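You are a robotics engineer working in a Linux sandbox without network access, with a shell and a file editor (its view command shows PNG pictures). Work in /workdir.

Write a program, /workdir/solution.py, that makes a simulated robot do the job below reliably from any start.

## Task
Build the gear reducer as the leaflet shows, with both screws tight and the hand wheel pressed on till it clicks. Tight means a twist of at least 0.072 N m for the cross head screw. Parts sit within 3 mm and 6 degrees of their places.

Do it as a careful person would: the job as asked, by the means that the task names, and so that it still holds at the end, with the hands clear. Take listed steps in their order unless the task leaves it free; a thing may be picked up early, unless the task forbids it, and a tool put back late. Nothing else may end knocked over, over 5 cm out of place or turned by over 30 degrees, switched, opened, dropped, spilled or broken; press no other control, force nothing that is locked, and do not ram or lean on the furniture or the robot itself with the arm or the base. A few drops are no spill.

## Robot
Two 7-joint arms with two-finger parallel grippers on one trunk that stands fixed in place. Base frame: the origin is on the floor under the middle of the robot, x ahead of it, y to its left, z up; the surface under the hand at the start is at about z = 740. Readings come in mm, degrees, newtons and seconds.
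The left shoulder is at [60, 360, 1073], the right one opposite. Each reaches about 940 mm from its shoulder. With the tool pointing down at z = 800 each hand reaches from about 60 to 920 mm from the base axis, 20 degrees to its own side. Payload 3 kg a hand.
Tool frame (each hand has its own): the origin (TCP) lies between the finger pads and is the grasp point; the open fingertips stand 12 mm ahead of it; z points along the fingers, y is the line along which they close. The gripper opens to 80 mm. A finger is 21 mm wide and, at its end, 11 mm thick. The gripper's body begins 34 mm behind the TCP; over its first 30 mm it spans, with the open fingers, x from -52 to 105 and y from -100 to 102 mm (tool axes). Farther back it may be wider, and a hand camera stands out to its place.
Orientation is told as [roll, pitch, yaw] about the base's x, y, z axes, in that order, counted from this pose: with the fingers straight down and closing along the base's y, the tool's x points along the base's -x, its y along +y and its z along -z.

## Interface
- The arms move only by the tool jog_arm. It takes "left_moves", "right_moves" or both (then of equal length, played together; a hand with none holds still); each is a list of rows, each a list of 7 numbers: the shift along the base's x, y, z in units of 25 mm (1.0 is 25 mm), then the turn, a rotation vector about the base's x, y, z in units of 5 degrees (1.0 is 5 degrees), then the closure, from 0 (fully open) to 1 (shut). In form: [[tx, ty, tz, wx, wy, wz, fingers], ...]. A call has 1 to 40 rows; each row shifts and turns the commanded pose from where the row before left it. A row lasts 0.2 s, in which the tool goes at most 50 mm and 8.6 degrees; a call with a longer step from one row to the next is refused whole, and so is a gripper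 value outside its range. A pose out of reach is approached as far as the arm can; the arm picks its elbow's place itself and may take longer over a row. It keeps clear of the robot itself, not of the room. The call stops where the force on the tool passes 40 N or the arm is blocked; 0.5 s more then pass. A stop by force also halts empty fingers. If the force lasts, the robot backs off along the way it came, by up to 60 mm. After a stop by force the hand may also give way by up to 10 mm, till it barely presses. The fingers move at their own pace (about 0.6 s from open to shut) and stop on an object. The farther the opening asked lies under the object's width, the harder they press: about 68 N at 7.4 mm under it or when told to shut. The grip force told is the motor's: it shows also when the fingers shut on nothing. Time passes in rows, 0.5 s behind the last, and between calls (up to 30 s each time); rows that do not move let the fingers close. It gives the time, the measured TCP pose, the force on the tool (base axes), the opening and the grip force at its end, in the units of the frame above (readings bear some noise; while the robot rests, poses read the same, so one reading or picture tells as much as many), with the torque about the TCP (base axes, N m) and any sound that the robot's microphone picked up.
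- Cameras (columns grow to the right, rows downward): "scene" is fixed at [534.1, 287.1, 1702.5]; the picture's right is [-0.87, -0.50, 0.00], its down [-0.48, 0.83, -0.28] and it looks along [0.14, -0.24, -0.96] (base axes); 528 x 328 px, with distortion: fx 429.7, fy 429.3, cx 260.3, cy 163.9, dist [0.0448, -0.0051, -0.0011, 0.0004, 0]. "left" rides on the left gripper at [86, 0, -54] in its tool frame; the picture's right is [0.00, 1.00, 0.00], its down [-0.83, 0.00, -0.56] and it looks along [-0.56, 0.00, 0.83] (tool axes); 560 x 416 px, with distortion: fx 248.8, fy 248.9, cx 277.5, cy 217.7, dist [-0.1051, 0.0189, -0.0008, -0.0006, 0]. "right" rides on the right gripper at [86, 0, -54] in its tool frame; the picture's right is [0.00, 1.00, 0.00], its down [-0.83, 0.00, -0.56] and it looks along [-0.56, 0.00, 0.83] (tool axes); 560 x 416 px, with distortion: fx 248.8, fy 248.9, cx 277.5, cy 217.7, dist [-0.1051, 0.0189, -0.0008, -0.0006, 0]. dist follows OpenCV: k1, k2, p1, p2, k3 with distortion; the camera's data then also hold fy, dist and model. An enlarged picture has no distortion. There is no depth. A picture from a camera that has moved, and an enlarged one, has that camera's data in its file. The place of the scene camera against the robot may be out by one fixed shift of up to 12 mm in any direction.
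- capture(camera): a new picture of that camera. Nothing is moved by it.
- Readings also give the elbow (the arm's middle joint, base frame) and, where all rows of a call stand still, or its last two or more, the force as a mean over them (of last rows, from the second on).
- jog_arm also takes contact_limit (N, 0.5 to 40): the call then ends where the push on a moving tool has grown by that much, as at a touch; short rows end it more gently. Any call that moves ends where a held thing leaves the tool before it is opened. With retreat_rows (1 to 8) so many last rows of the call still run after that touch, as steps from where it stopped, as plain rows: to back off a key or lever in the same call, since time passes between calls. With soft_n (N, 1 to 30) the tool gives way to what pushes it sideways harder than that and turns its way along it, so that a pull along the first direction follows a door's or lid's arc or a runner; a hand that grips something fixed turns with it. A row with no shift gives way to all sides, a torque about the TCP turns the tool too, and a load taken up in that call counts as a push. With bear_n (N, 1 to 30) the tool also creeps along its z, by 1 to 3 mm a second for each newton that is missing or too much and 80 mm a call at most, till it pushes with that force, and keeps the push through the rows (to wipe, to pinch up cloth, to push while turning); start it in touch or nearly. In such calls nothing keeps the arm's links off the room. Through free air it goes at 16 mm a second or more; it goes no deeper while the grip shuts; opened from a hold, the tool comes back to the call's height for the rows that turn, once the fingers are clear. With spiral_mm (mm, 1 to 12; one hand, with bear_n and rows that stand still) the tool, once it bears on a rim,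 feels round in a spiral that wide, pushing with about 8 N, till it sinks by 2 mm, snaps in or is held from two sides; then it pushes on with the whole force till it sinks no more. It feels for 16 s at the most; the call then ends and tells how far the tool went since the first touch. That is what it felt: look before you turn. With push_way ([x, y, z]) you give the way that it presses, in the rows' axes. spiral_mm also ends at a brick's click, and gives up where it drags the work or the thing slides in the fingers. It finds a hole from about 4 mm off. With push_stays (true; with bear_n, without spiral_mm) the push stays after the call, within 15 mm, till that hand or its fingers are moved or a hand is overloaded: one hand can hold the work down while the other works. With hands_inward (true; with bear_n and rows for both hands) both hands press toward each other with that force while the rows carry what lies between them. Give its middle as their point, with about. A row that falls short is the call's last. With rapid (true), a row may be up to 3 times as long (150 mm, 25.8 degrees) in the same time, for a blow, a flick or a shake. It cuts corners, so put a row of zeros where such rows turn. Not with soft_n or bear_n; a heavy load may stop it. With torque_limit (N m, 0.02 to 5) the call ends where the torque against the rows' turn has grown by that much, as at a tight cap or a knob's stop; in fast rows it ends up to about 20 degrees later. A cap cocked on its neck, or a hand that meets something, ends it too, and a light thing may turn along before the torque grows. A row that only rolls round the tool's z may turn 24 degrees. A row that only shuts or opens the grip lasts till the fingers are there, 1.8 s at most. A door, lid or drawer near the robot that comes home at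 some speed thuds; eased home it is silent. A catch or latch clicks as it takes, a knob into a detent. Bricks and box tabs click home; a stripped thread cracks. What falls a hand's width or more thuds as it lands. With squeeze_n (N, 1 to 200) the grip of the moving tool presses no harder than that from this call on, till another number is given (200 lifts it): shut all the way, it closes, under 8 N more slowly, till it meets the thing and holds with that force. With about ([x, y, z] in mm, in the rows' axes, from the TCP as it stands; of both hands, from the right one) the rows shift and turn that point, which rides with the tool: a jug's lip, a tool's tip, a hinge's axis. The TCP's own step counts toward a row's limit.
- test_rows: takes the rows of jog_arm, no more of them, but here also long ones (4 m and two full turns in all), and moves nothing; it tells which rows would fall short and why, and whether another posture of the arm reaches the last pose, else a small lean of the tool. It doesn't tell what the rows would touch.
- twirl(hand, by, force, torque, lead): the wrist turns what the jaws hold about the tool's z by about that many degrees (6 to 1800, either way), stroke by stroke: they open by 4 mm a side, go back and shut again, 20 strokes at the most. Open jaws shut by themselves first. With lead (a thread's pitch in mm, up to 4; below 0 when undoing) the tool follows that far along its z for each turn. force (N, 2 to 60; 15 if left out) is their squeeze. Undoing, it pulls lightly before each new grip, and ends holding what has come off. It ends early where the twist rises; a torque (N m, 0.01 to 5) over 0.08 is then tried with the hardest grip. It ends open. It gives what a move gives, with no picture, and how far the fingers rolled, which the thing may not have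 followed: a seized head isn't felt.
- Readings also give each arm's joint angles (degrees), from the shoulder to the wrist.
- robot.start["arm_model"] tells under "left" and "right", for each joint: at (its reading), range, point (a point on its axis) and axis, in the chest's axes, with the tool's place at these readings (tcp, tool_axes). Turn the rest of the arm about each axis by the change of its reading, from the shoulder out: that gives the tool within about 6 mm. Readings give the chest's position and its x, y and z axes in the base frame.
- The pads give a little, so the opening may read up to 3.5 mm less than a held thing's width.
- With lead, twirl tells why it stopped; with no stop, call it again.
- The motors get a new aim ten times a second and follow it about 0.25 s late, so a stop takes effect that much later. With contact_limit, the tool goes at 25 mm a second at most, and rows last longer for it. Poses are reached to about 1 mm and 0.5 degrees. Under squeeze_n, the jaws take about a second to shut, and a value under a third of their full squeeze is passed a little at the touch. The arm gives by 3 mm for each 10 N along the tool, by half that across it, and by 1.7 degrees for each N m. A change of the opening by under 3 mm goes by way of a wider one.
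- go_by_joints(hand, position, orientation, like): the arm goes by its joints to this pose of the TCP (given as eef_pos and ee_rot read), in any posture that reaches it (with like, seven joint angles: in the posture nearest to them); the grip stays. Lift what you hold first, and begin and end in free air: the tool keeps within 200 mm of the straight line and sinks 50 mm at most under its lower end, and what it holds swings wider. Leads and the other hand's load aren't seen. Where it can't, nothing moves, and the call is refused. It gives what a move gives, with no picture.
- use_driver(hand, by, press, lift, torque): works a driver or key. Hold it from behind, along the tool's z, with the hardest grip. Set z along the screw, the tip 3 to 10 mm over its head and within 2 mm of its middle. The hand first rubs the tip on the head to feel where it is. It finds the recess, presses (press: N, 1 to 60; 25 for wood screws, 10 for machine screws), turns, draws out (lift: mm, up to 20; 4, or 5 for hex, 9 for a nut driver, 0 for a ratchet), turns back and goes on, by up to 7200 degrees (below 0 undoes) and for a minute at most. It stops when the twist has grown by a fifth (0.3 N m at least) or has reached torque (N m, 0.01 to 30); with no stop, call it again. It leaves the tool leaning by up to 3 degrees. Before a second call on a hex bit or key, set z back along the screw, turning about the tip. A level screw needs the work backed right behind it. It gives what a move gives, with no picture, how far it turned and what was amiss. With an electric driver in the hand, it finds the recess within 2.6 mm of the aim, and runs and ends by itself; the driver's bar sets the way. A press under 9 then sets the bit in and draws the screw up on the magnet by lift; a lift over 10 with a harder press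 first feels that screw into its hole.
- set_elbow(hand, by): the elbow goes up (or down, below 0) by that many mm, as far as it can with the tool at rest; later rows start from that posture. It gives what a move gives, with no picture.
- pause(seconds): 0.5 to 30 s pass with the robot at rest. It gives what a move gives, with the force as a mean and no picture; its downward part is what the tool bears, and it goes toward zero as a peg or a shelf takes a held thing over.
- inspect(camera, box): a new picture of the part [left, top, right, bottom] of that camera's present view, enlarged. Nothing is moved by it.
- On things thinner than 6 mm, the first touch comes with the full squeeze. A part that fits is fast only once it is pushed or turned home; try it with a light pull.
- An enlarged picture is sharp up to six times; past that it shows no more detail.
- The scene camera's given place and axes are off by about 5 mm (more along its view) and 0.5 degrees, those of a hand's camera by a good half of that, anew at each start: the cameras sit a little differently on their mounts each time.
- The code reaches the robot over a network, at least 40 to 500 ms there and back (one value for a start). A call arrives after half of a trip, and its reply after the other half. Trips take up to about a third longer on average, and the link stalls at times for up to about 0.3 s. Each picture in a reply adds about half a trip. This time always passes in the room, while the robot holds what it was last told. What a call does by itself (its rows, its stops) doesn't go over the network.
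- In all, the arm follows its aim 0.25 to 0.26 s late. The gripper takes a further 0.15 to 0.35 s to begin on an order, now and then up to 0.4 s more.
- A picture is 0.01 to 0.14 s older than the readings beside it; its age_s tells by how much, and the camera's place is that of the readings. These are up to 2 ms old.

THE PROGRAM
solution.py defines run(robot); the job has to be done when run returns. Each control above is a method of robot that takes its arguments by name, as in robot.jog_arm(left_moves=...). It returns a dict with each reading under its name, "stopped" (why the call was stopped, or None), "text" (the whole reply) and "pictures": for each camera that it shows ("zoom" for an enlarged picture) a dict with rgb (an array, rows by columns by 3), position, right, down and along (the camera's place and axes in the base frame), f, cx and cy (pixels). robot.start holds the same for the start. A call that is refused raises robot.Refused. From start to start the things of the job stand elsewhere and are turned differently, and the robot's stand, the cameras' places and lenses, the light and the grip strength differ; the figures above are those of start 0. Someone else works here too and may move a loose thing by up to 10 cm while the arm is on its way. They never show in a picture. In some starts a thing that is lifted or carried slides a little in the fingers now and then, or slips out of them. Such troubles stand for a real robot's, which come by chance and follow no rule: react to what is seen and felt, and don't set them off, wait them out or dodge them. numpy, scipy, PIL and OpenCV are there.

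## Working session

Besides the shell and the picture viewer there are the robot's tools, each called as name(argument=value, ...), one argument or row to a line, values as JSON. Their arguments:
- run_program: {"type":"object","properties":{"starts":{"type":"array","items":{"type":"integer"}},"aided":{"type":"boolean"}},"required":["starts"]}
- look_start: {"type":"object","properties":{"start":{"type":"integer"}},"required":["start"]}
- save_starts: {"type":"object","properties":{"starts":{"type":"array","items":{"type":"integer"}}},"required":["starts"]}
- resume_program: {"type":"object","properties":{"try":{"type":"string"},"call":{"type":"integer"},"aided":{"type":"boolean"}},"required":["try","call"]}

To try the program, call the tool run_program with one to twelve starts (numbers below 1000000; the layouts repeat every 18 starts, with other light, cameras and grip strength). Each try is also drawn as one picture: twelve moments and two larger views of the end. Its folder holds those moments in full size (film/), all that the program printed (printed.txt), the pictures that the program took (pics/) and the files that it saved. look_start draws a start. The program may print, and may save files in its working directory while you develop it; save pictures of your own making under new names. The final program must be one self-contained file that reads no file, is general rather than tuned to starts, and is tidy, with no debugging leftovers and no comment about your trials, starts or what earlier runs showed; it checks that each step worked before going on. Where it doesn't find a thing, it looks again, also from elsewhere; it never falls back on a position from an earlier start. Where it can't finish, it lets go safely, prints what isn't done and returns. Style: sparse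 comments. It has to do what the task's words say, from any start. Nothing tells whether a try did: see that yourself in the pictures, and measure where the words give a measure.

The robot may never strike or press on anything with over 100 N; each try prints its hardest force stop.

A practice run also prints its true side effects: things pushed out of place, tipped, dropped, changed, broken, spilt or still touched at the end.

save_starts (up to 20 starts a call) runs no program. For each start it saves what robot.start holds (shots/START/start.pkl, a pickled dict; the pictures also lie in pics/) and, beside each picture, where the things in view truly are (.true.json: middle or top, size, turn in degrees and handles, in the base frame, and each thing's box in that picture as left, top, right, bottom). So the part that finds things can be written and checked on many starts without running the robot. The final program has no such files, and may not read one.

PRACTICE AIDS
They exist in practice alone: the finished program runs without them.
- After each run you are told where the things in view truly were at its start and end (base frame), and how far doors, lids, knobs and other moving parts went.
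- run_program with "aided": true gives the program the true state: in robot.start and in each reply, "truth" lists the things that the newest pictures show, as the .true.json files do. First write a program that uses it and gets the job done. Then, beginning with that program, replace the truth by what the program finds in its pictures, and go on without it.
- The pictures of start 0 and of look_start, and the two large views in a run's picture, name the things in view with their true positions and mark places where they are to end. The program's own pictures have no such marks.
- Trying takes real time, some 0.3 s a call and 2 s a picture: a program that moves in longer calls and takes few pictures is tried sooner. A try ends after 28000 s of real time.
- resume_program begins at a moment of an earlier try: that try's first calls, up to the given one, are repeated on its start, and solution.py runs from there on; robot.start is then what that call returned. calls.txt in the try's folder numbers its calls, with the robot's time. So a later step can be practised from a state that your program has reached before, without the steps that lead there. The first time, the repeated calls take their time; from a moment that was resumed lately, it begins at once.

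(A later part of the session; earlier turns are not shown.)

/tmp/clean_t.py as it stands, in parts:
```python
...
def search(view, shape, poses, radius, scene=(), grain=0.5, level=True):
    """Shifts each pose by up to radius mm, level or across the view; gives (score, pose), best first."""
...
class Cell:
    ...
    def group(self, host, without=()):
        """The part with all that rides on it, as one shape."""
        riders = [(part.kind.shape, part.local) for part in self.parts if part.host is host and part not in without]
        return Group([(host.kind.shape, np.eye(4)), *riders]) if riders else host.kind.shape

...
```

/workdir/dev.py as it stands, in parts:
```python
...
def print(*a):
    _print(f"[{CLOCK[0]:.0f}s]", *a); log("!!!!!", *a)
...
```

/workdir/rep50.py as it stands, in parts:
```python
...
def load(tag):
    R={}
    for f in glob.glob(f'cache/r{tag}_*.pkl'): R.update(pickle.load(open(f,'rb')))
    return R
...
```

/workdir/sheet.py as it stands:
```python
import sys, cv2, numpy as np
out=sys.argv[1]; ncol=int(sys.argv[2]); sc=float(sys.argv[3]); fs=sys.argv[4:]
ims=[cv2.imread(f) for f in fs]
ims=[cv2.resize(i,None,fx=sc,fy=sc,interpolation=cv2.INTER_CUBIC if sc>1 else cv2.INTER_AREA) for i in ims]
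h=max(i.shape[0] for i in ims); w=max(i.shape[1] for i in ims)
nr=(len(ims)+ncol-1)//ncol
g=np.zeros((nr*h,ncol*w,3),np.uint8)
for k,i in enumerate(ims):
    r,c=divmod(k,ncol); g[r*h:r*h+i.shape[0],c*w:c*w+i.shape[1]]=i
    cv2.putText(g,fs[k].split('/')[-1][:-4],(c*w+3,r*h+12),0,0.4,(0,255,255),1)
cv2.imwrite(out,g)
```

View /tmp/a.png

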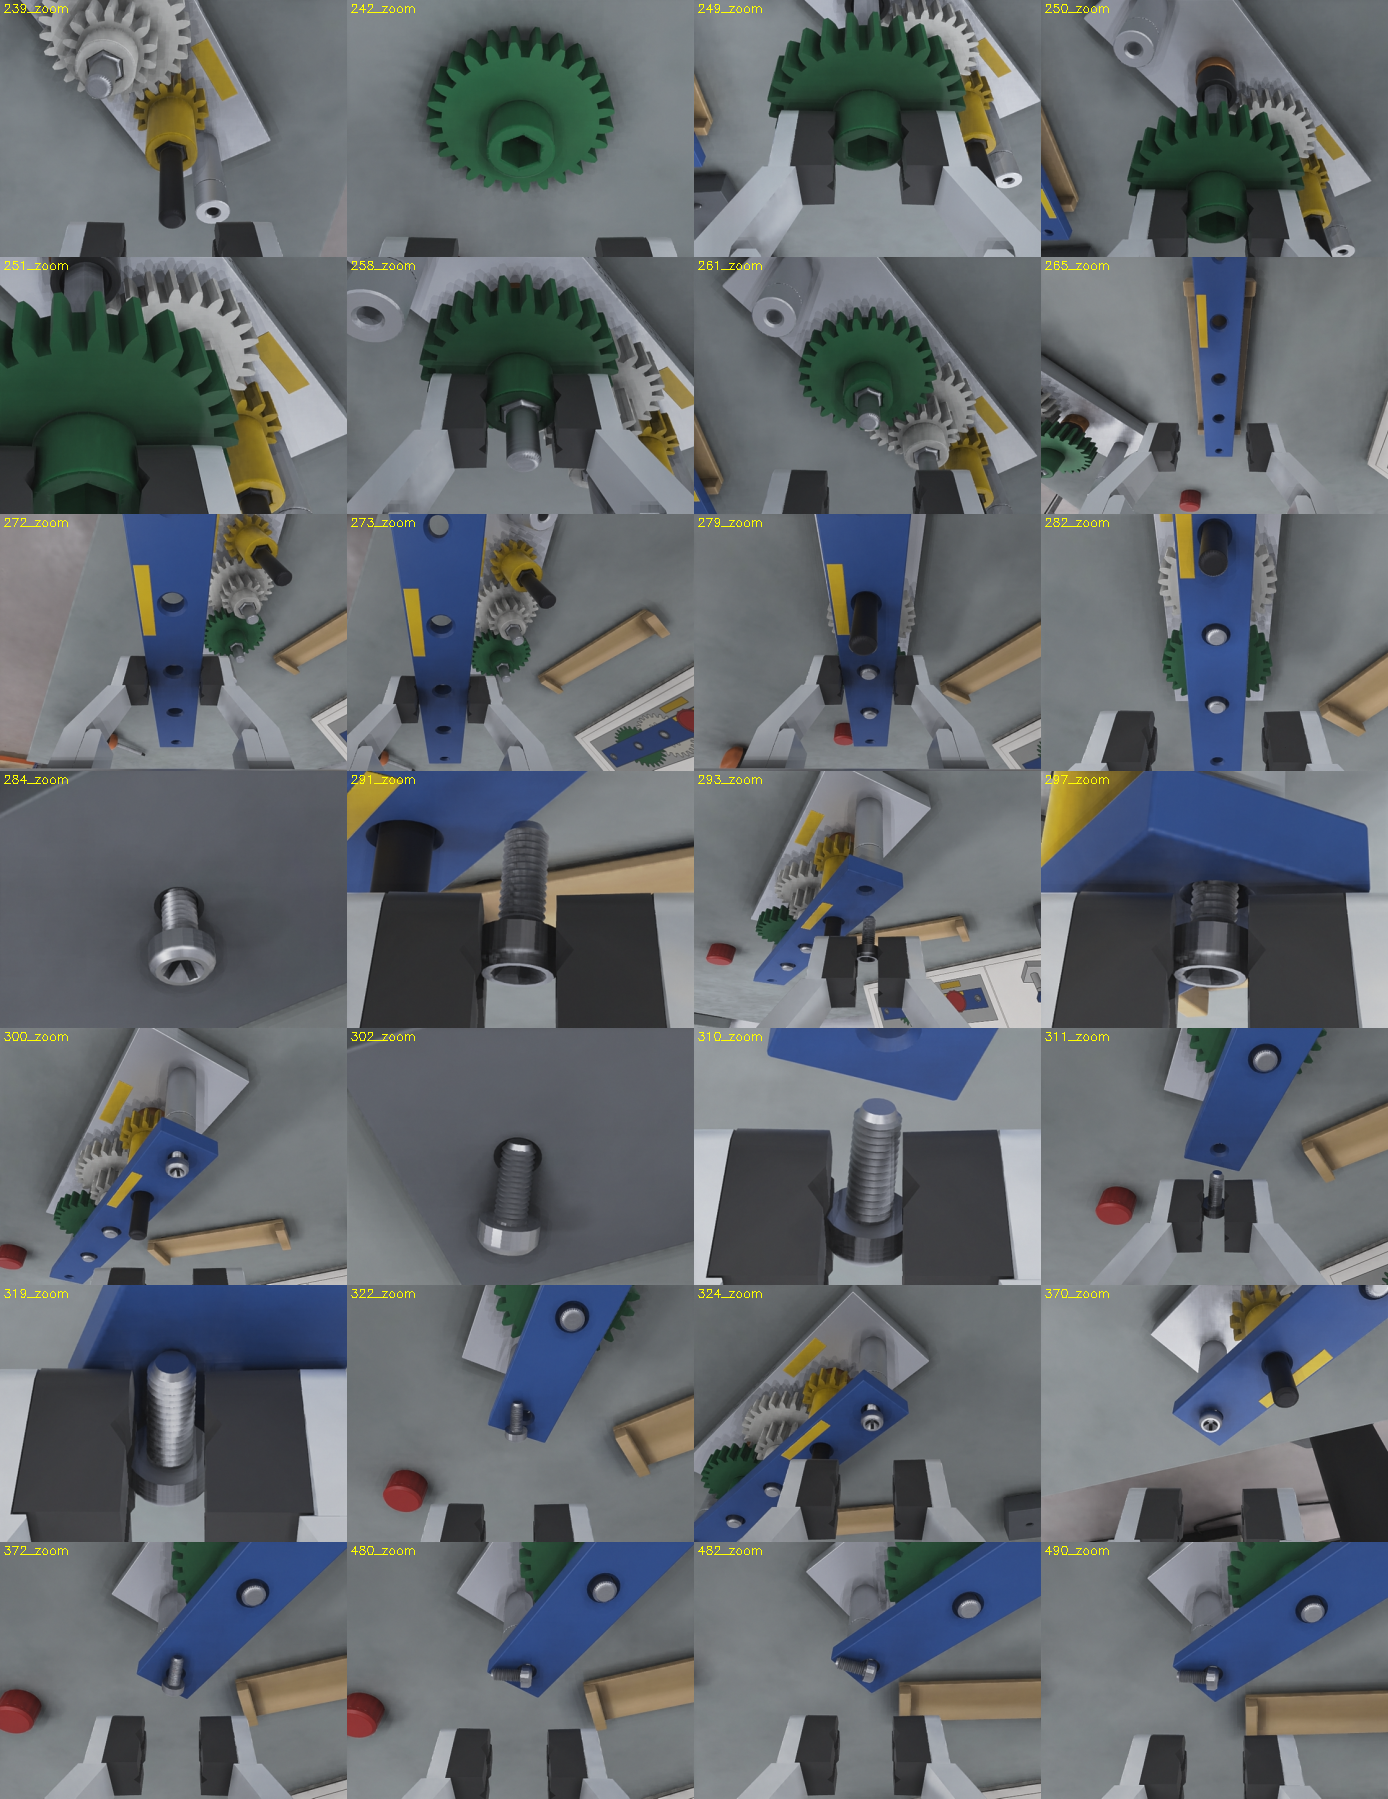

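```bash
cd /workdir && python3 - <<'E'
import json,numpy as np
for n in (284,291,293,297,302,310,311,319,322):
    d=json.load(open(f'runs/042_start527/pics/{n}_zoom.json'))
    print(n,{k:(np.round(v,2).tolist() if not isinstance(v,str) else v) for k,v in d.items() if k in('position','along','right','f','cx','cy','camera','age_s')})
E
sed -n '225,290p' runs/042_start527/calls.txt | tr '\n' ';'; echo; cat > t53.py <<'E'
import glob,re,collections,numpy as np
S=collections.defaultdict(list)
for f in sorted(glob.glob('runs/0[34]*/log.txt')):
    for l in open(f):
        m=re.search(r'n(\d+) lift ([a-z ]+) ([\d.]+) ([\d.]+)',l)
        if m: S[m.group(2)].append((float(m.group(3)),f[5:-8],m.group(1),float(m.group(4))))
for k,v in S.items():
    v.sort(); print(k,len(v),np.percentile([x[0] for x in v],[5,25,50]).round(2),v[:7])
E
python3 t53.py
```

```text
284 {'position': [766.8, 320.6, 867.8], 'right': [0.55, 0.83, -0.0], 'along': [0.47, -0.31, -0.83], 'f': 1597.7, 'cx': 315.5, 'cy': 100.8, 'age_s': 0.02}
291 {'position': [535.1, 203.8, 870.5], 'right': [0.51, 0.86, -0.0], 'along': [0.66, -0.4, -0.64], 'f': 1543.6, 'cx': 327.4, 'cy': -282.2, 'age_s': 0.04}
293 {'position': [535.3, 204.1, 870.3], 'right': [0.51, 0.86, -0.0], 'along': [0.66, -0.39, -0.64], 'f': 438.4, 'cx': 293.7, 'cy': 130.4, 'age_s': 0.04}
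297 {'position': [534.0, 204.3, 849.2], 'right': [0.51, 0.86, -0.04], 'along': [0.65, -0.42, -0.63], 'f': 1543.6, 'cx': 324.4, 'cy': -282.2, 'age_s': 0.02}
302 {'position': [755.9, 267.4, 871.7], 'right': [0.4, 0.92, -0.0], 'along': [0.51, -0.23, -0.83], 'f': 1597.7, 'cx': 315.5, 'cy': 100.8, 'age_s': 0.04}
310 {'position': [630.3, 67.2, 893.6], 'right': [0.66, 0.75, 0.0], 'along': [0.42, -0.37, -0.83], 'f': 1536.8, 'cx': 327.5, 'cy': -312.5, 'age_s': 0.04}
311 {'position': [630.3, 67.4, 893.6], 'right': [0.66, 0.75, 0.0], 'along': [0.42, -0.37, -0.83], 'f': 449.3, 'cx': 293.0, 'cy': 104.7, 'age_s': 0.03}
319 {'position': [636.2, 69.5, 872.8], 'right': [0.65, 0.76, -0.07], 'along': [0.4, -0.41, -0.82], 'f': 1505.9, 'cx': 320.3, 'cy': -330.5, 'age_s': 0.02}
322 {'position': [635.2, 70.5, 917.7], 'right': [0.65, 0.76, -0.07], 'along': [0.4, -0.42, -0.82], 'f': 545.6, 'cx': 278.4, 'cy': 183.3, 'age_s': 0.03}
225 431.5 s jog_arm;226 431.6 s inspect;227 432.8 s jog_arm;228 434.3 s jog_arm;229 436.1 s jog_arm;230 438.3 s jog_arm;231 439.9 s jog_arm;232 443.4 s jog_arm;233 443.5 s inspect;234 444.1 s inspect;235 447.6 s jog_arm;236 449.2 s jog_arm;237 453.4 s jog_arm;238 455.0 s jog_arm;239 455.2 s inspect;240 457.3 s jog_arm;241 459.1 s jog_arm;242 459.3 s inspect;243 464.2 s jog_arm;244 464.3 s inspect;245 467.9 s jog_arm;246 469.3 s jog_arm;247 471.1 s jog_arm;248 473.4 s jog_arm;249 475.0 s jog_arm;250 478.9 s jog_arm;251 479.1 s inspect;252 479.7 s inspect;253 483.2 s jog_arm;254 485.8 s jog_arm;255 487.5 s jog_arm;256 487.6 s inspect;257 489.7 s jog_arm;258 491.5 s jog_arm;259 491.6 s inspect;260 497.0 s jog_arm;261 497.1 s inspect;262 500.3 s jog_arm;263 501.7 s jog_arm;264 503.6 s jog_arm;265 505.8 s jog_arm;266 507.5 s jog_arm;267 511.4 s jog_arm;268 511.5 s inspect;269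 514.4 s inspect;270 517.2 s jog_arm;271 520.0 s jog_arm;272 536.9 s jog_arm;273 539.3 s jog_arm;274 541.5 s jog_arm;275 543.1 s jog_arm;276 543.3 s inspect;277 545.4 s jog_arm;278 547.2 s jog_arm;279 547.4 s inspect;280 550.7 s jog_arm;281 550.8 s inspect;282 554.1 s jog_arm;283 555.9 s jog_arm;284 556.8 s jog_arm;285 559.2 s jog_arm;286 560.0 s jog_arm;287 565.2 s jog_arm;288 567.5 s jog_arm;289 568.3 s jog_arm;290 574.4 s jog_arm;
bush 102 [0.66 0.74 0.86] [(0.62, '030_start9', '023', 0.92), (0.63, '030_start9', '029', 0.9), (0.64, '031_start4', '019', 0.85), (0.65, '032_start6', '021', 0.83), (0.66, '030_start0', '038', 0.87), (0.66, '030_start1', '020', 0.84), (0.66, '031_start4', '025', 0.88)]
input shaft 35 [0.51 0.66 0.79] [(0.22, '032_start4', '037', 0.33), (0.51, '030_start0', '044', 0.78), (0.51, '032_start5', '044', 0.81), (0.51, '032_start6', '047', 0.85), (0.53, '030_start7', '042', 0.87), (0.54, '030_start1', '038', 0.84), (0.55, '030_start9', '041', 0.92)]
short shaft 63 [0.39 0.7  0.78] [(0.32, '032_start6', '068', 0.79), (0.38, '031_start4', '044', 0.8), (0.39, '030_start1', '052', 0.74), (0.39, '031_start5', '046', 0.89), (0.42, '030_start0', '058', 0.74), (0.42, '030_start1', '045', 0.77), (0.42, '031_start5', '053', 0.87)]
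spacer 36 [0.26 0.56 0.8 ] [(0.15, '032_start4', '054', 0.3), (0.25, '032_start5', '057', 0.33), (0.26, '032_start5', '076', 0.27), (0.27, '032_start5', '100', 0.36), (0.31, '032_start5', '084', 0.28), (0.32, '032_start5', '092', 0.28), (0.53, '030_start0', '065', 0.81)]
double gear 30 [0.39 0.79 0.82] [(0.38, '030_start0', '071', 0.82), (0.39, '030_start1', '065', 0.81), (0.4, '030_start9', '071', 0.82), (0.42, '030_start7', '069', 0.86), (0.42, '032_start6', '089', 0.82), (0.79, '033_start211', '068', 0.0), (0.79, '040_start500', '069', 0.0)]
pinion 28 [0.41 0.77 0.8 ] [(0.11, '032_start4', '074', 0.38), (0.41, '030_start0', '078', 0.79), (0.41, '030_start7', '076', 0.79), (0.42, '030_start1', '072', 0.8), (0.43, '030_start9', '078', 0.78), (0.69, '033_start206', '076', 0.0), (0.73, '041_start500', '079', 0.0)]
output gear 29 [0.4  0.84 0.87] [(0.35, '030_start7', '083', 0.91), (0.38, '030_start9', '088', 0.82), (0.42, '030_start1', '079', 0.85), (0.43, '030_start0', '085', 0.88), (0.76, '033_start201', '079', 0.0), (0.82, '035_start304', '082', 0.0), (0.84, '033_start207', '081', 0.0)]
bridge 42 [0.66 0.87 0.9 ] [(0.55, '030_start9', '094', 0.75), (0.63, '030_start7', '089', 0.88), (0.66, '030_start0', '091', 0.89), (0.69, '030_start1', '085', 0.93), (0.69, '034_start203', '021', 0.0), (0.69, '035_start300', '088', 0.0), (0.71, '037_start308', '026', 0.0)]
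screw 174 [0.5  0.76 0.83] [(0.33, '032_start4', '095', 0.83), (0.39, '030_start7', '101', 0.84), (0.41, '036_start310', '039', 1.5), (0.42, '030_start1', '091', 0.82), (0.45, '030_start1', '097', 0.83), (0.45, '030_start9', '106', 0.86), (0.49, '030_start1', '100', 0.46)]
hand wheel 25 [0.61 0.77 0.87] [(0.6, '030_start7', '115', 0.82), (0.61, '030_start9', '120', 0.92), (0.61, '032_start6', '132', 0.9), (0.62, '030_start1', '114', 0.9), (0.62, '032_start4', '126', 0.9), (0.64, '030_start0', '117', 0.93), (0.77, '035_start300', '114', 0.0)]
```

```bash
cd /workdir && ls runs/042_start527/film; ls runs/042_start527/pics/*.png | head -n 50 | sed 's/.*pics.//' | tr '\n' ' '; python3 sheet.py /tmp/a.png 5 0.5 $(ls runs/042_start527/pics/*.png | sed -n '6,55p')
```

```text
00_0s.png
01_42s.png
02_85s.png
03_135s.png
04_202s.png
05_284s.png
06_408s.png
07_565s.png
08_742s.png
09_914s.png
10_1074s.png
11_1229s.png
000_left.png 000_right.png 000_scene.png 003_zoom.png 007_zoom.png 011_right.png 012_zoom.png 013_zoom.png 014_zoom.png 015_zoom.png 017_zoom.png 018_zoom.png 019_zoom.png 020_zoom.png 021_zoom.png 022_zoom.png 025_right.png 026_zoom.png 027_zoom.png 031_left.png 032_zoom.png 033_zoom.png 035_zoom.png 038_zoom.png 047_zoom.png 048_zoom.png 060_zoom.png 061_zoom.png 066_zoom.png 070_zoom.png 072_zoom.png 081_zoom.png 082_zoom.png 087_zoom.png 091_zoom.png 093_zoom.png 102_zoom.png 103_zoom.png 108_zoom.png 111_zoom.png 114_zoom.png 122_zoom.png 123_zoom.png 128_zoom.png 131_zoom.png 132_zoom.png 135_zoom.png 143_zoom.png 144_zoom.png 148_zoom.png 
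```

View /tmp/a.png

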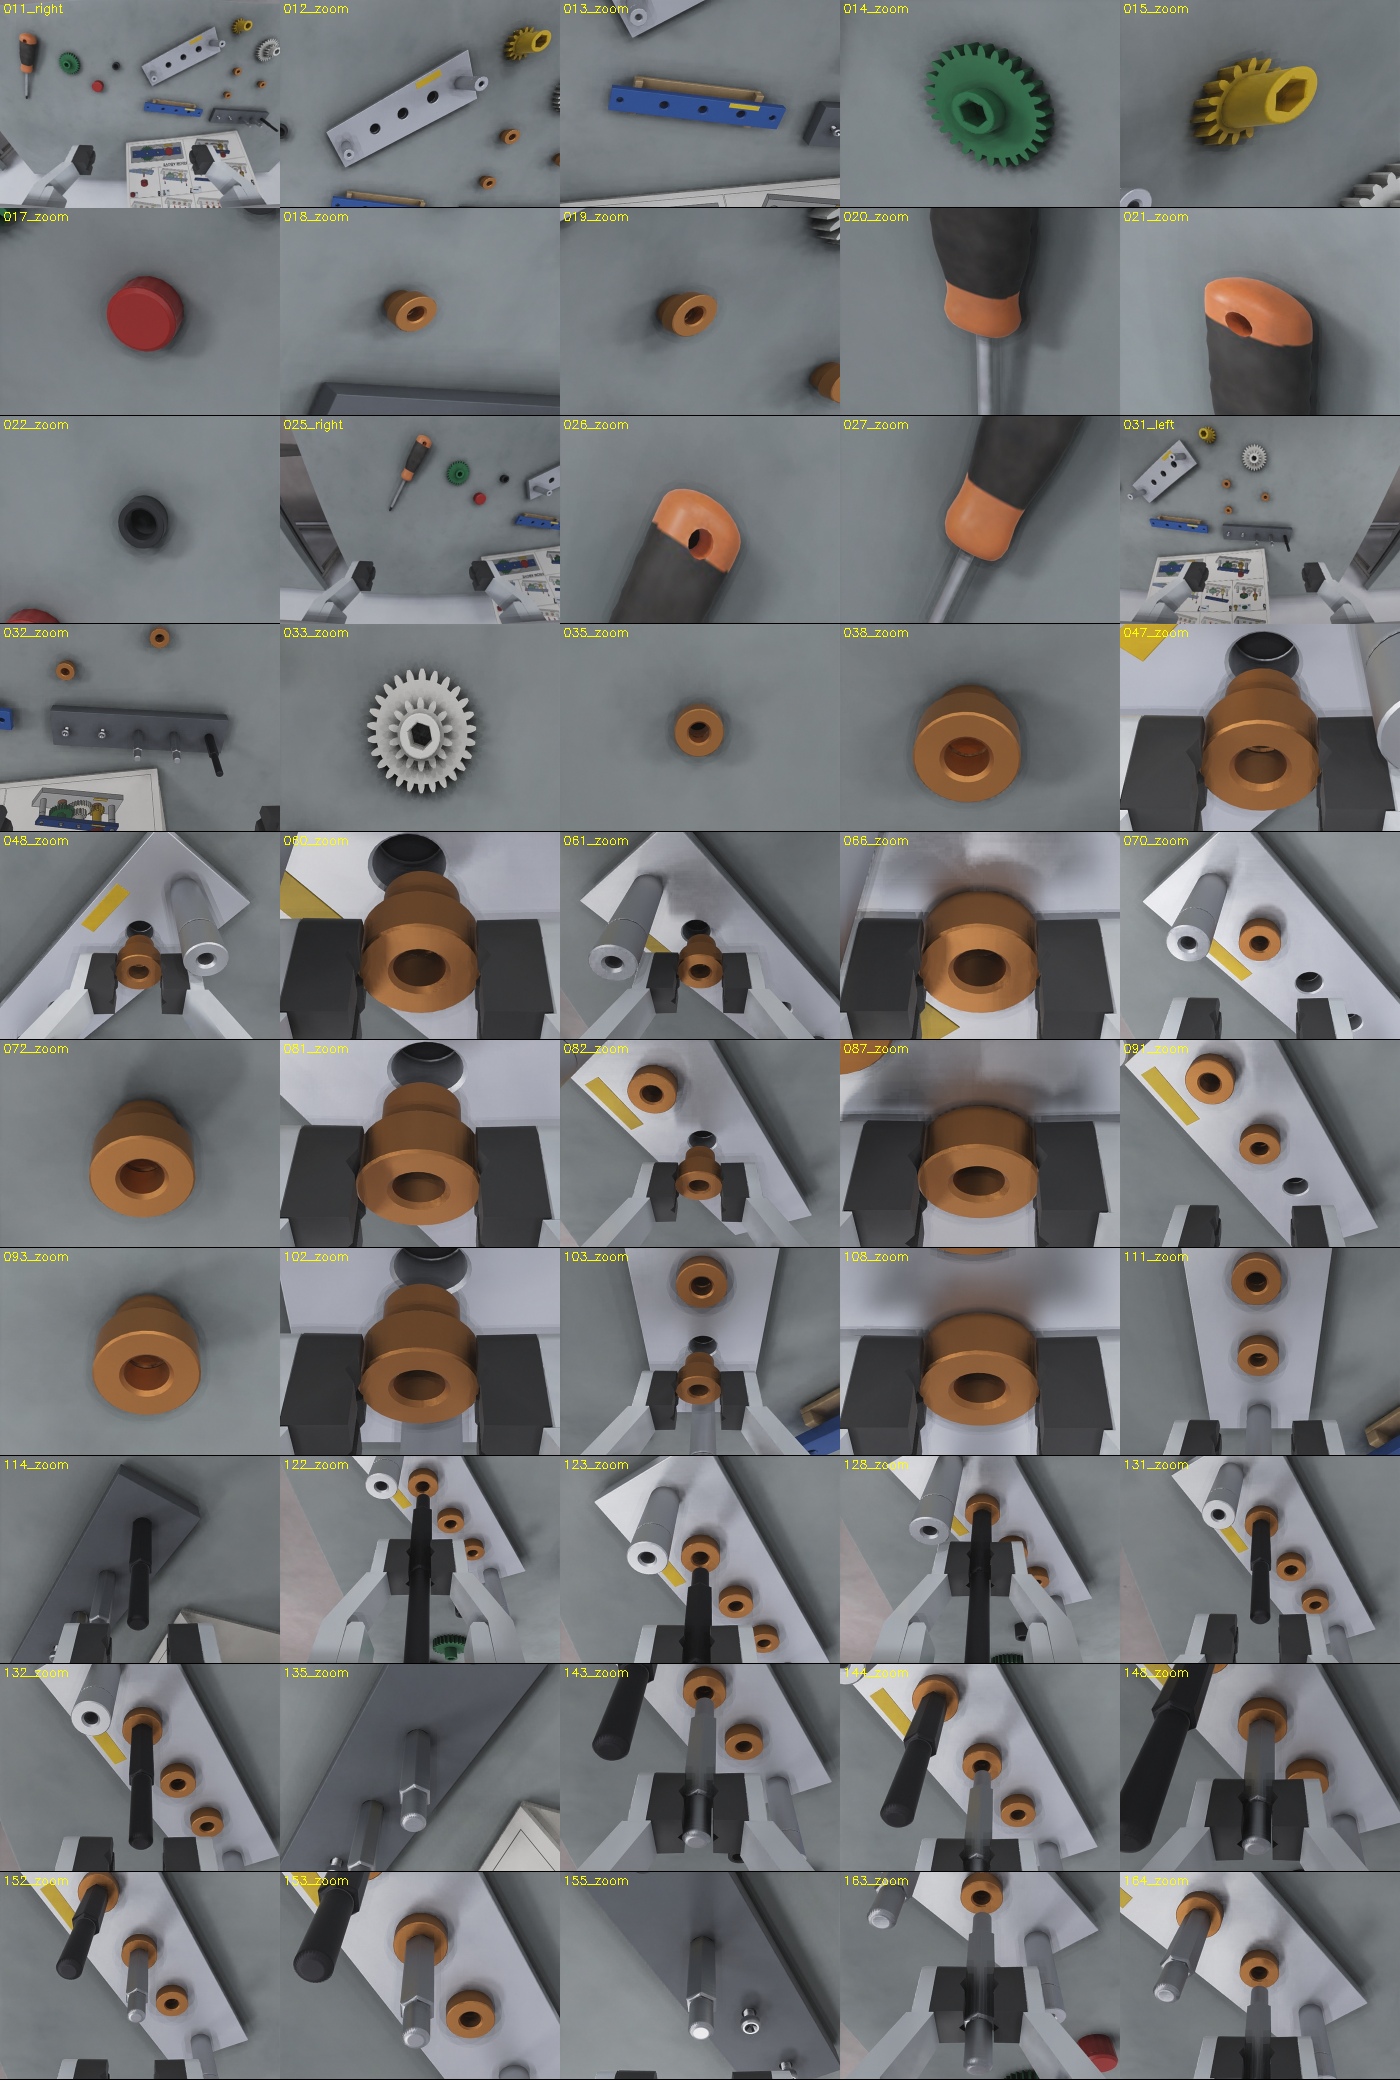

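```bash
cd /workdir && python3 - <<'E'
import cv2,numpy as np
R='runs/042_start527/'
ims=[cv2.imread(R+'film/'+f) for f in ('05_284s.png','06_408s.png','07_565s.png')]
print([i.shape for i in ims])
row=np.hstack([cv2.resize(i,(640,int(i.shape[0]*640/i.shape[1]))) for i in ims])
p=[cv2.resize(cv2.imread(R+f'pics/{n}_zoom.png'),(640,476)) for n in (284,302,310)]
cv2.imwrite('/tmp/a.png',np.vstack([row,np.hstack(p)]))
E
sed -n '195,262p' runs/042_start527/calls.txt | tr '\n' ';' | sed 's/ s jog_arm/j/g; s/ s inspect/I/g'
```

```text
[(400, 640, 3), (400, 640, 3), (400, 640, 3)]
195 364.1j;196 367.3j;197 369.2j;198 372.5j;199 374.2j;200 374.3I;201 376.4j;202 378.2j;203 378.3I;204 385.3j;205 385.4I;206 391.8j;207 393.3j;208 395.1j;209 397.3j;210 399.0j;211 402.8j;212 402.9I;213 403.9I;214 405.6I;215 408.1j;216 409.9j;217 410.7j;218 414.0j;219 415.6j;220 415.7I;221 418.2j;222 420.0j;223 420.1I;224 427.2j;225 431.5j;226 431.6I;227 432.8j;228 434.3j;229 436.1j;230 438.3j;231 439.9j;232 443.4j;233 443.5I;234 444.1I;235 447.6j;236 449.2j;237 453.4j;238 455.0j;239 455.2I;240 457.3j;241 459.1j;242 459.3I;243 464.2j;244 464.3I;245 467.9j;246 469.3j;247 471.1j;248 473.4j;249 475.0j;250 478.9j;251 479.1I;252 479.7I;253 483.2j;254 485.8j;255 487.5j;256 487.6I;257 489.7j;258 491.5j;259 491.6I;260 497.0j;261 497.1I;262 500.3j;
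```

View /tmp/a.png

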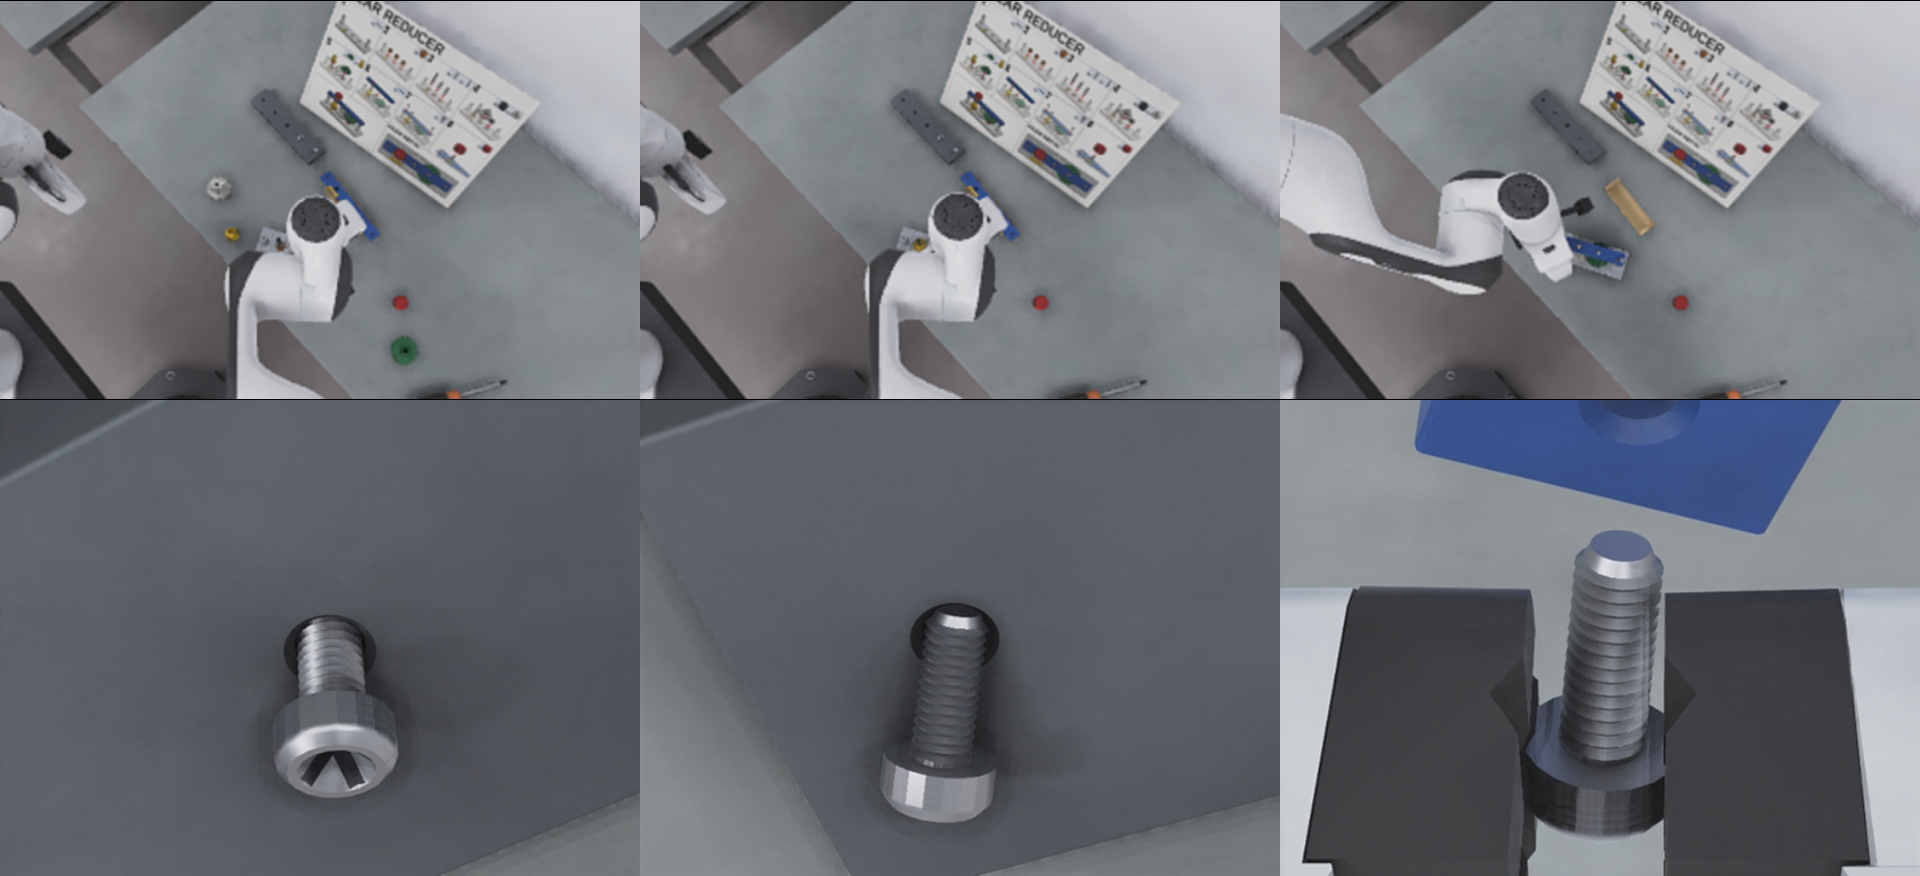

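```bash
cd /workdir && sed -n '/^class View/,$p' src/a_geom.py; cat > t53.py <<'E'
import glob,re,collections,numpy as np
S=collections.defaultdict(list)
for f in sorted(glob.glob('runs/03[3-9]*/log.txt')+glob.glob('runs/04*/log.txt')):
    L=open(f).read().split('\n')
    for i,l in enumerate(L):
        m=re.search(r'n(\d+) (lift|locate|in hand) ([a-z ]+) ([\d.]+) ',l)
        if m:
            k=m.group(2)
            if k=='in hand' and 'landed' in L[i+1]: k='in hand after'
            if k=='locate' and 'glinting' in L[i-1]: k='locate loose'
            S[(k,m.group(3))].append((float(m.group(4)),f[5:-8].replace('_start',':')+':'+m.group(1)))
for k,v in sorted(S.items()):
    v.sort(); print(k,len(v),np.percentile([x[0] for x in v],[10,50]).round(2),' '.join(f'{a}({b})' for a,b in v[:(9 if k[1]=='screw' else 3)]))
E
python3 t53.py
```

```text
class View:
    """A picture without distortion, and the pose of the camera that took it."""

    def __init__(self, picture, pose=None):
        self.f, self.centre = picture["f"], np.array([picture["cx"], picture["cy"]])
        self.rgb = np.ascontiguousarray(picture["rgb"])
        if picture.get("dist") is not None:
            lens = np.array([[self.f, 0, picture["cx"]], [0, picture["fy"], picture["cy"]], [0, 0, 1]])
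            self.rgb = cv2.undistort(self.rgb, lens, np.array(picture["dist"], float))
        if pose is None:
            pose = frame(picture["position"], np.array([picture[k] for k in ("right", "down", "along")]).T)
        self.pose = pose
        self.size = np.array(self.rgb.shape[1::-1])
        self.tone = cv2.GaussianBlur(self.rgb.astype(np.float32) + 25, (0, 0), 0.7)
        self.edge_maps = functools.lru_cache(3)(functools.partial(edge_maps, self.tone))

    def moved(self, by):
        twin = copy.copy(self)
        twin.pose = shifted(self.pose, by)
        return twin

    @property
    def eye(self):
        return self.pose[:3, 3]

    @property
    def pixels(self):
        return np.stack(np.meshgrid(*map(np.arange, self.size)), -1)

    def project(self, points):
        local = (points - self.eye) @ self.pose[:3, :3]
        return self.centre + self.f * local[..., :2] / np.maximum(local[..., 2:], 1)

    def ground(self, pixels, z):
        flat = (np.asarray(pixels, float) - self.centre) / self.f
        way = np.concatenate([flat, np.ones(flat.shape[:-1] + (1,))], -1) @ self.pose[:3, :3].T
        return self.eye + way * (z - self.eye[2]) / way[..., 2:]

    def shows(self, pixels, margin=3):
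        return ((pixels > margin) & (pixels < self.size - 1 - margin)).all(-1)

    def scale(self, point):
        return self.f / ((point - self.eye) @ self.pose[:3, 2])

    def sample(self, pixels, image=None):
        image = self.tone if image is None else image
        flat = pixels.reshape(-1, 2).astype(np.float32)
        rows = np.resize(flat, (len(flat) // 4096 + 1, 4096, 2))
        values = cv2.remap(image, rows, None, cv2.INTER_LINEAR, borderMode=cv2.BORDER_REPLICATE)
        return values.reshape(-1, *image.shape[2:])[:len(flat)].reshape(pixels.shape[:-1] + image.shape[2:])

    def from_above(self, point, size, scale):
        """What the camera would show round the point if it looked straight down, in so many pixels a mm."""
        pose, count = frame(self.eye, DOWNWARD), int(size * scale)
        x, y, depth = carry(inv(pose), point) * scale
        flat = View({"rgb": np.zeros((count, count, 3)), "f": depth, "cx": count / 2 - x, "cy": count / 2 - y}, pose)
        smooth = cv2.GaussianBlur(self.tone, (0, 0), 0.4 * self.scale(point) / scale)
        flat.tone[:] = self.sample(self.project(flat.ground(flat.pixels, point[2])), smooth)
        return flat


def outline(view, shape, pose, scene=()):
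    """The shape's edge points that the view shows, and their directions, in the shape's frame."""
    points, ways = shape.edges(carry(inv(pose), view.eye))
    world = carry(pose, points)
    keep = view.shows(view.project(world))
    keep[keep] = ~Group([(shape, pose), *scene]).hides(world[keep], unit(view.eye - world[keep]))
    return points[keep], ways[keep]


def across(view, pose, points, ways):
    pixels = view.project(carry(pose, points))
    along = unit(view.project(carry(pose, points + 0.05 * ways)) - pixels)
    return pixels, np.c_[-along[:, 1], along[:, 0]]


def nearest_edges(view, pixels, normals, reach):
    """Offset along each normal to the likeliest edge in the picture, and that edge's strength."""
    steps = np.arange(-np.ceil(reach) - 1.5, np.ceil(reach) + 2, 0.5)
    line = pixels[:, None] + steps[:, None] * normals[:, None]
    aside = normals[:, None, ::-1] * [1, -1]
    tone = sum(view.sample(line + k * aside) for k in (-1.2, 0, 1.2)) / 3
    slope = np.linalg.norm((tone[:, 2:] - tone[:, :-2]) / tone.mean(1, keepdims=True), axis=2)
    before, middle, after = slope[:, :-2], slope[:, 1:-1], slope[:, 2:]
    peaks = (middle > before) & (middle >= after)
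    best = np.argmax(peaks * np.sqrt(middle) * np.exp(-(steps[2:-2] / reach) ** 2), 1)
    before, middle, after, peaks = (a[np.arange(len(best)), best] for a in (before, middle, after, peaks))
    offset = steps[2:-2][best] + 0.25 * (after - before) / np.maximum(2 * middle - before - after, 1e-6)
    return offset * peaks, middle * peaks


class Fit:
    """A measured pose, the share of its edge points that the pictures bear out, and how many there are."""

    def __init__(self, pose, support, count):
        self.pose, self.support, self.count = pose, support, count


def fit(views, shape, pose, slack, scene=(), reach=2.0, pivot=(0, 0, 0), expect=None):
    """Fits the shape's edges to the pictures; slack tells how far the pivot may be off (mm, degrees)."""
    back = frame(-np.asarray(pivot, float))
    start, pose = (pose if expect is None else expect) @ frame(pivot), pose @ frame(pivot)
    prior = np.diag(1 / np.square(np.asarray(slack, float)))
    for stage, window in enumerate(np.geomspace(reach, min(reach, 0.3), 8)):
        if stage % 3 == 0:
            seen = [outline(view, shape, pose @ back, scene) for view in views]
        terms = []
        for view, (points, ways) in zip(views, seen):
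            if len(points) < 8:
                continue
            points = points - pivot
            pixels, normals = across(view, pose, points, ways)
            width = max(2.0, window * view.scale(pose[:3, 3]))
            offset, strength = nearest_edges(view, pixels, normals, width)
            slopes = np.stack([((view.project(carry(nudged(pose, step), points)) - pixels) * normals).sum(1)
                               for step in np.eye(6) * 0.01], 1) / 0.01
            terms.append((slopes, offset, strength, np.full(len(offset), width)))
        if not terms:
            return Fit(pose @ back, 0.0, 0)
        slopes, offset, strength, width = (np.concatenate(part) for part in zip(*terms))
        step = np.zeros(6)
        for _ in range(4):
            miss = offset - slopes @ step
            weight = np.clip(strength / 0.1, 0, 1) / (1 + (3 * miss / width) ** 2) * 4 / width ** 2
            hessian = slopes.T @ (slopes * weight[:, None]) + prior
            step = np.linalg.solve(hessian, slopes.T @ (weight * offset) - prior @ difference(pose, start))
        pose = nudged(pose, step)
    support = np.mean((np.abs(miss) < 0.5 * width) & (strength > 0.025))
    return Fit(pose @ back, support, len(miss))


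def edge_maps(tone, blur):
    """For twelve directions, how clearly an edge runs across that direction at each pixel."""
    tone = np.log(cv2.GaussianBlur(tone, (0, 0), blur))
    gx, gy = (cv2.Sobel(tone, cv2.CV_32F, *order) * (np.hypot(blur, 1) / 8) for order in ((1, 0), (0, 1)))
    xx, xy, yy = (gx * gx).sum(2), (gx * gy).sum(2), (gy * gy).sum(2)
    sizes = [np.sqrt(np.maximum(c * c * xx + 2 * c * s * xy + s * s * yy, 0))
             for c, s in polar(1, np.arange(12) * 15).astype(np.float32)]
    maps = np.array([(sizes[i] - sizes[i - 6]) / (sizes[i] + sizes[i - 6] + 0.04) for i in range(12)])
    maps[:, [0, -1]] = maps[:, :, [0, -1]] = 0
    return maps


def unexplained(view, blur, explained, width):
    """The edge maps without what lies within so many pixels of the explained points."""
    free = np.ones(view.size[::-1], np.uint8)
    for pixel in np.rint(view.project(explained)).astype(int).tolist():
        cv2.circle(free, pixel, round(width), 0, -1)
    return view.edge_maps(blur) * free


def map_numbers(normals):
    return np.rint(np.arctan2(normals[:, 1], normals[:, 0]) * 12 / np.pi).astype(int) % 12


def credence(view, shape, pose, scene):
    """How well the picture bears out the shape's edges of every direction, not those of just one."""
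    points, ways = outline(view, shape, pose, scene)
    if len(points) < 8:
        return 0.0
    pixels, normals = across(view, pose, points, ways)
    offset, strength = nearest_edges(view, pixels, normals, max(2.0, 0.3 * view.scale(pose[:3, 3])))
    u, v = np.rint(pixels).astype(int).T
    met = (np.abs(offset) < max(1.0, 0.15 * view.scale(pose[:3, 3]))) & (strength > 0.025)
    met &= view.edge_maps(1.0)[map_numbers(normals), v, u] > 0.1
    weights = (normals @ polar(1, np.arange(12) * 15).T) ** 4
    shares = met @ weights / (weights.sum(0) + 0.04 * len(outline(view, shape, pose)[0]))
    return (shares.min() + shares.mean()) / 2


def search(view, shape, poses, radius, scene=(), grain=0.5, level=True):
    """Shifts each pose by up to radius mm, level or across the view; gives (score, pose), best first."""
    scale = view.scale(poses[0][:3, 3])
    blur = max(0.8, round(grain * scale, 1))
    steps = np.linspace(-radius, radius, 2 * int(np.ceil(radius * scale / max(1.0, 0.8 * blur))) + 1)
    shifts = np.array(list(itertools.product(steps, steps))) @ (np.eye(3) if level else view.pose[:3, :3].T)[:2]
    return scan([view], [view.edge_maps(blur)], shape, poses, shifts, scene)


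def scan(views, maps, shape, poses, shifts, scene=()):
    """For each pose, the shift that suits the edge maps of the views best, as (score, pose); best first."""
    found = []
    for pose in poses:
        score = np.zeros(len(shifts))
        for view, layers in zip(views, maps):
            points, ways = outline(view, shape, pose, scene)
            if len(points) < 8:
                continue
            every = 1 + len(points) // 500
            numbers = map_numbers(across(view, pose, points[::every], ways[::every])[1])
            local = carry(inv(view.pose) @ pose, points[::every]).astype(np.float32)
            moves = (shifts @ view.pose[:3, :3]).astype(np.float32)
            x, y, depth = (local[:, k] + moves[:, k, None] for k in range(3))
            u, v = (np.clip(float(view.f) * a / depth + float(centre + 0.5), 0, size - 1).astype(np.int32)
                    for a, centre, size in zip((x, y), view.centre, view.size.tolist()))
            score += layers[numbers, v, u].mean(1) / len(views)
        found.append((float(score.max()), shifted(pose, shifts[np.argmax(score)] * score.any())))
    return sorted(found, key=first, reverse=True)


def sweep(view, kind, point, radius, explained):
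    """Slides a part's sketch over the point's level, turned every way; edges at the explained points don't
    count. Gives (evidence, pose) for the best place of each turn."""
    scale = 1.3 / kind.grain
    flat = view.from_above(point, 2 * radius + 1.3 * kind.size, scale)
    steps = int(radius * scale)
    maps = (100 * unexplained(flat, 0.8, explained, max(1.0, scale))).astype(np.int16)
    windows = np.lib.stride_tricks.sliding_window_view(maps, (2 * steps + 1,) * 2, axis=(1, 2))
    facing, centred = frame(point, turn_between(UP, flat.eye - point)), frame(-kind.middle)
    found = []
    for attitude in kind.attitudes:
        points, ways = outline(flat, kind.sketch, facing @ attitude @ centred)
        for turn in np.linspace(0, 360, int(2 * kind.size / kind.grain), endpoint=False):
            pose = facing @ frame(turn=turn) @ attitude
            pixels, normals = across(flat, pose @ centred, points, ways)
            u, v = np.clip(np.rint(pixels).astype(int) - steps, 0, windows.shape[1] - 1).T
            cells = np.unique(np.ravel_multi_index((map_numbers(normals), v, u), windows.shape[:3]))
            evidence = windows[np.unravel_index(cells, windows.shape[:3])].sum(0, dtype=np.int32)
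            best = np.unravel_index(np.argmax(evidence), evidence.shape)
            place = flat.ground(flat.project(point) + best[::-1] - steps, point[2])
            seen_from_there = turn_between(point - flat.eye, place - flat.eye) @ pose[:3, :3]
            found.append((evidence[best] / 100 / np.sqrt(len(cells)), frame(place, seen_from_there) @ centred))
    return found
('in hand', 'bridge') 60 [0.89 0.93] 0.85(036:310:017) 0.86(036:307:021) 0.87(033:200:019)
('in hand', 'bush') 82 [0.86 0.91] 0.66(038:400:020) 0.83(033:200:021) 0.83(033:206:018)
('in hand', 'double gear') 25 [0.78 0.81] 0.77(040:500:065) 0.78(033:206:065) 0.78(033:211:064)
('in hand', 'hand wheel') 64 [0.73 0.88] 0.7(038:400:166) 0.7(038:400:174) 0.7(038:401:150)
('in hand', 'input shaft') 26 [0.71 0.76] 0.68(038:402:043) 0.69(033:201:034) 0.71(033:207:036)
('in hand', 'output gear') 25 [0.75 0.8 ] 0.7(033:210:074) 0.72(035:300:077) 0.74(033:207:076)
('in hand', 'pinion') 31 [0.82 0.87] 0.3(038:405:080) 0.76(038:405:088) 0.78(038:405:085)
('in hand', 'screw') 74 [0.83 0.92] 0.45(034:206:026) 0.47(034:206:027) 0.5(040:500:091) 0.58(033:202:086) 0.65(033:209:091) 0.76(040:500:097) 0.81(035:303:087) 0.83(036:307:049) 0.84(035:303:093)
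('in hand', 'short shaft') 51 [0.65 0.72] 0.58(033:203:049) 0.6(033:201:041) 0.62(035:300:044)
('in hand', 'spacer') 26 [0.91 0.93] 0.91(033:207:057) 0.91(033:209:053) 0.91(035:300:058)
('in hand after', 'bridge') 38 [0.86 0.91] 0.83(033:209:087) 0.84(040:500:087) 0.85(037:314:019)
('in hand after', 'bush') 77 [0.88 0.93] 0.84(033:200:023) 0.86(033:208:022) 0.86(038:404:016)
('in hand after', 'double gear') 25 [0.75 0.8 ] 0.73(040:500:067) 0.75(033:201:063) 0.75(033:208:061)
('in hand after', 'input shaft') 26 [0.7  0.76] 0.65(033:201:036) 0.65(038:402:045) 0.69(033:200:041)
('in hand after', 'output gear') 25 [0.82 0.85] 0.81(033:202:076) 0.81(033:207:079) 0.82(033:201:077)
('in hand after', 'pinion') 23 [0.8  0.85] 0.78(033:211:076) 0.78(040:500:074) 0.8(033:208:068)
('in hand after', 'screw') 67 [0.83 0.89] 0.73(033:209:093) 0.81(037:306:039) 0.82(036:307:051) 0.82(038:405:116) 0.82(040:500:093) 0.82(040:500:099) 0.83(035:300:092) 0.83(035:301:097) 0.83(038:404:115)
('in hand after', 'short shaft') 50 [0.66 0.74] 0.62(041:500:054) 0.63(033:201:050) 0.63(033:206:054)
('in hand after', 'spacer') 25 [0.84 0.88] 0.82(038:405:062) 0.83(035:300:060) 0.83(035:304:060)
('lift', 'bridge') 38 [0.81 0.9 ] 0.69(034:203:021) 0.69(035:300:088) 0.71(037:308:026)
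('lift', 'bush') 77 [0.83 0.87] 0.74(041:500:024) 0.75(040:500:024) 0.77(033:206:024)
('lift', 'double gear') 25 [0.79 0.84] 0.79(033:211:068) 0.79(040:500:069) 0.79(041:500:072)
('lift', 'hand wheel') 19 [0.81 0.9 ] 0.77(035:300:114) 0.79(033:210:114) 0.82(038:402:131)
('lift', 'input shaft') 26 [0.76 0.8 ] 0.74(033:204:036) 0.74(040:500:042) 0.75(033:203:039)
('lift', 'output gear') 25 [0.84 0.87] 0.76(033:201:079) 0.82(035:304:082) 0.84(033:207:081)
('lift', 'pinion') 23 [0.78 0.81] 0.69(033:206:076) 0.73(041:500:079) 0.78(035:300:075)
('lift', 'screw') 153 [0.74 0.85] 0.41(036:310:039) 0.67(041:500:113) 0.68(033:206:097) 0.68(038:405:127) 0.7(033:206:110) 0.71(038:405:124) 0.71(040:500:095) 0.72(037:306:041) 0.72(040:500:113)
('lift', 'short shaft') 50 [0.71 0.8 ] 0.66(033:203:053) 0.7(033:206:049) 0.7(035:300:055)
('lift', 'spacer') 25 [0.79 0.81] 0.78(035:300:062) 0.78(038:402:068) 0.79(033:200:064)
('locate', 'bridge') 76 [0.84 0.9 ] 0.0(033:210:080) 0.8(038:405:101) 0.82(036:311:019)
('locate', 'bush') 91 [0.87 0.92] 0.0(033:206:013) 0.0(035:300:027) 0.69(038:400:019)
('locate', 'double gear') 27 [0.77 0.8 ] 0.0(041:500:064) 0.77(033:206:064) 0.77(038:405:065)
('locate', 'hand wheel') 32 [0.79 0.86] 0.0(033:200:112) 0.74(035:300:110) 0.79(033:210:110)
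('locate', 'input shaft') 29 [0.75 0.79] 0.75(033:201:033) 0.75(033:207:035) 0.75(033:211:036)
('locate', 'output gear') 26 [0.87 0.89] 0.0(033:209:074) 0.87(033:203:074) 0.87(033:207:075)
('locate', 'pinion') 32 [0.73 0.81] 0.0(033:211:069) 0.0(038:402:075) 0.41(038:403:075)
('locate', 'screw') 83 [0.59 0.89] 0.26(034:206:082) 0.31(035:304:100) 0.33(035:304:283) 0.35(035:304:335) 0.39(035:304:288) 0.4(033:206:100) 0.44(033:206:090) 0.45(033:206:098) 0.54(033:206:092)
('locate', 'short shaft') 56 [0.68 0.76] 0.54(040:500:044) 0.58(041:500:044) 0.62(038:404:048)
('locate', 'spacer') 27 [0.78 0.82] 0.75(035:300:057) 0.76(033:209:052) 0.78(033:211:057)
('locate loose', 'screw') 22 [0.42 1.  ] 0.32(037:314:034) 0.33(037:314:029) 0.37(036:309:029) 0.82(036:309:038) 0.86(037:306:036) 0.88(037:314:039) 0.91(037:308:070) 0.91(038:401:116) 0.92(037:314:052)
```

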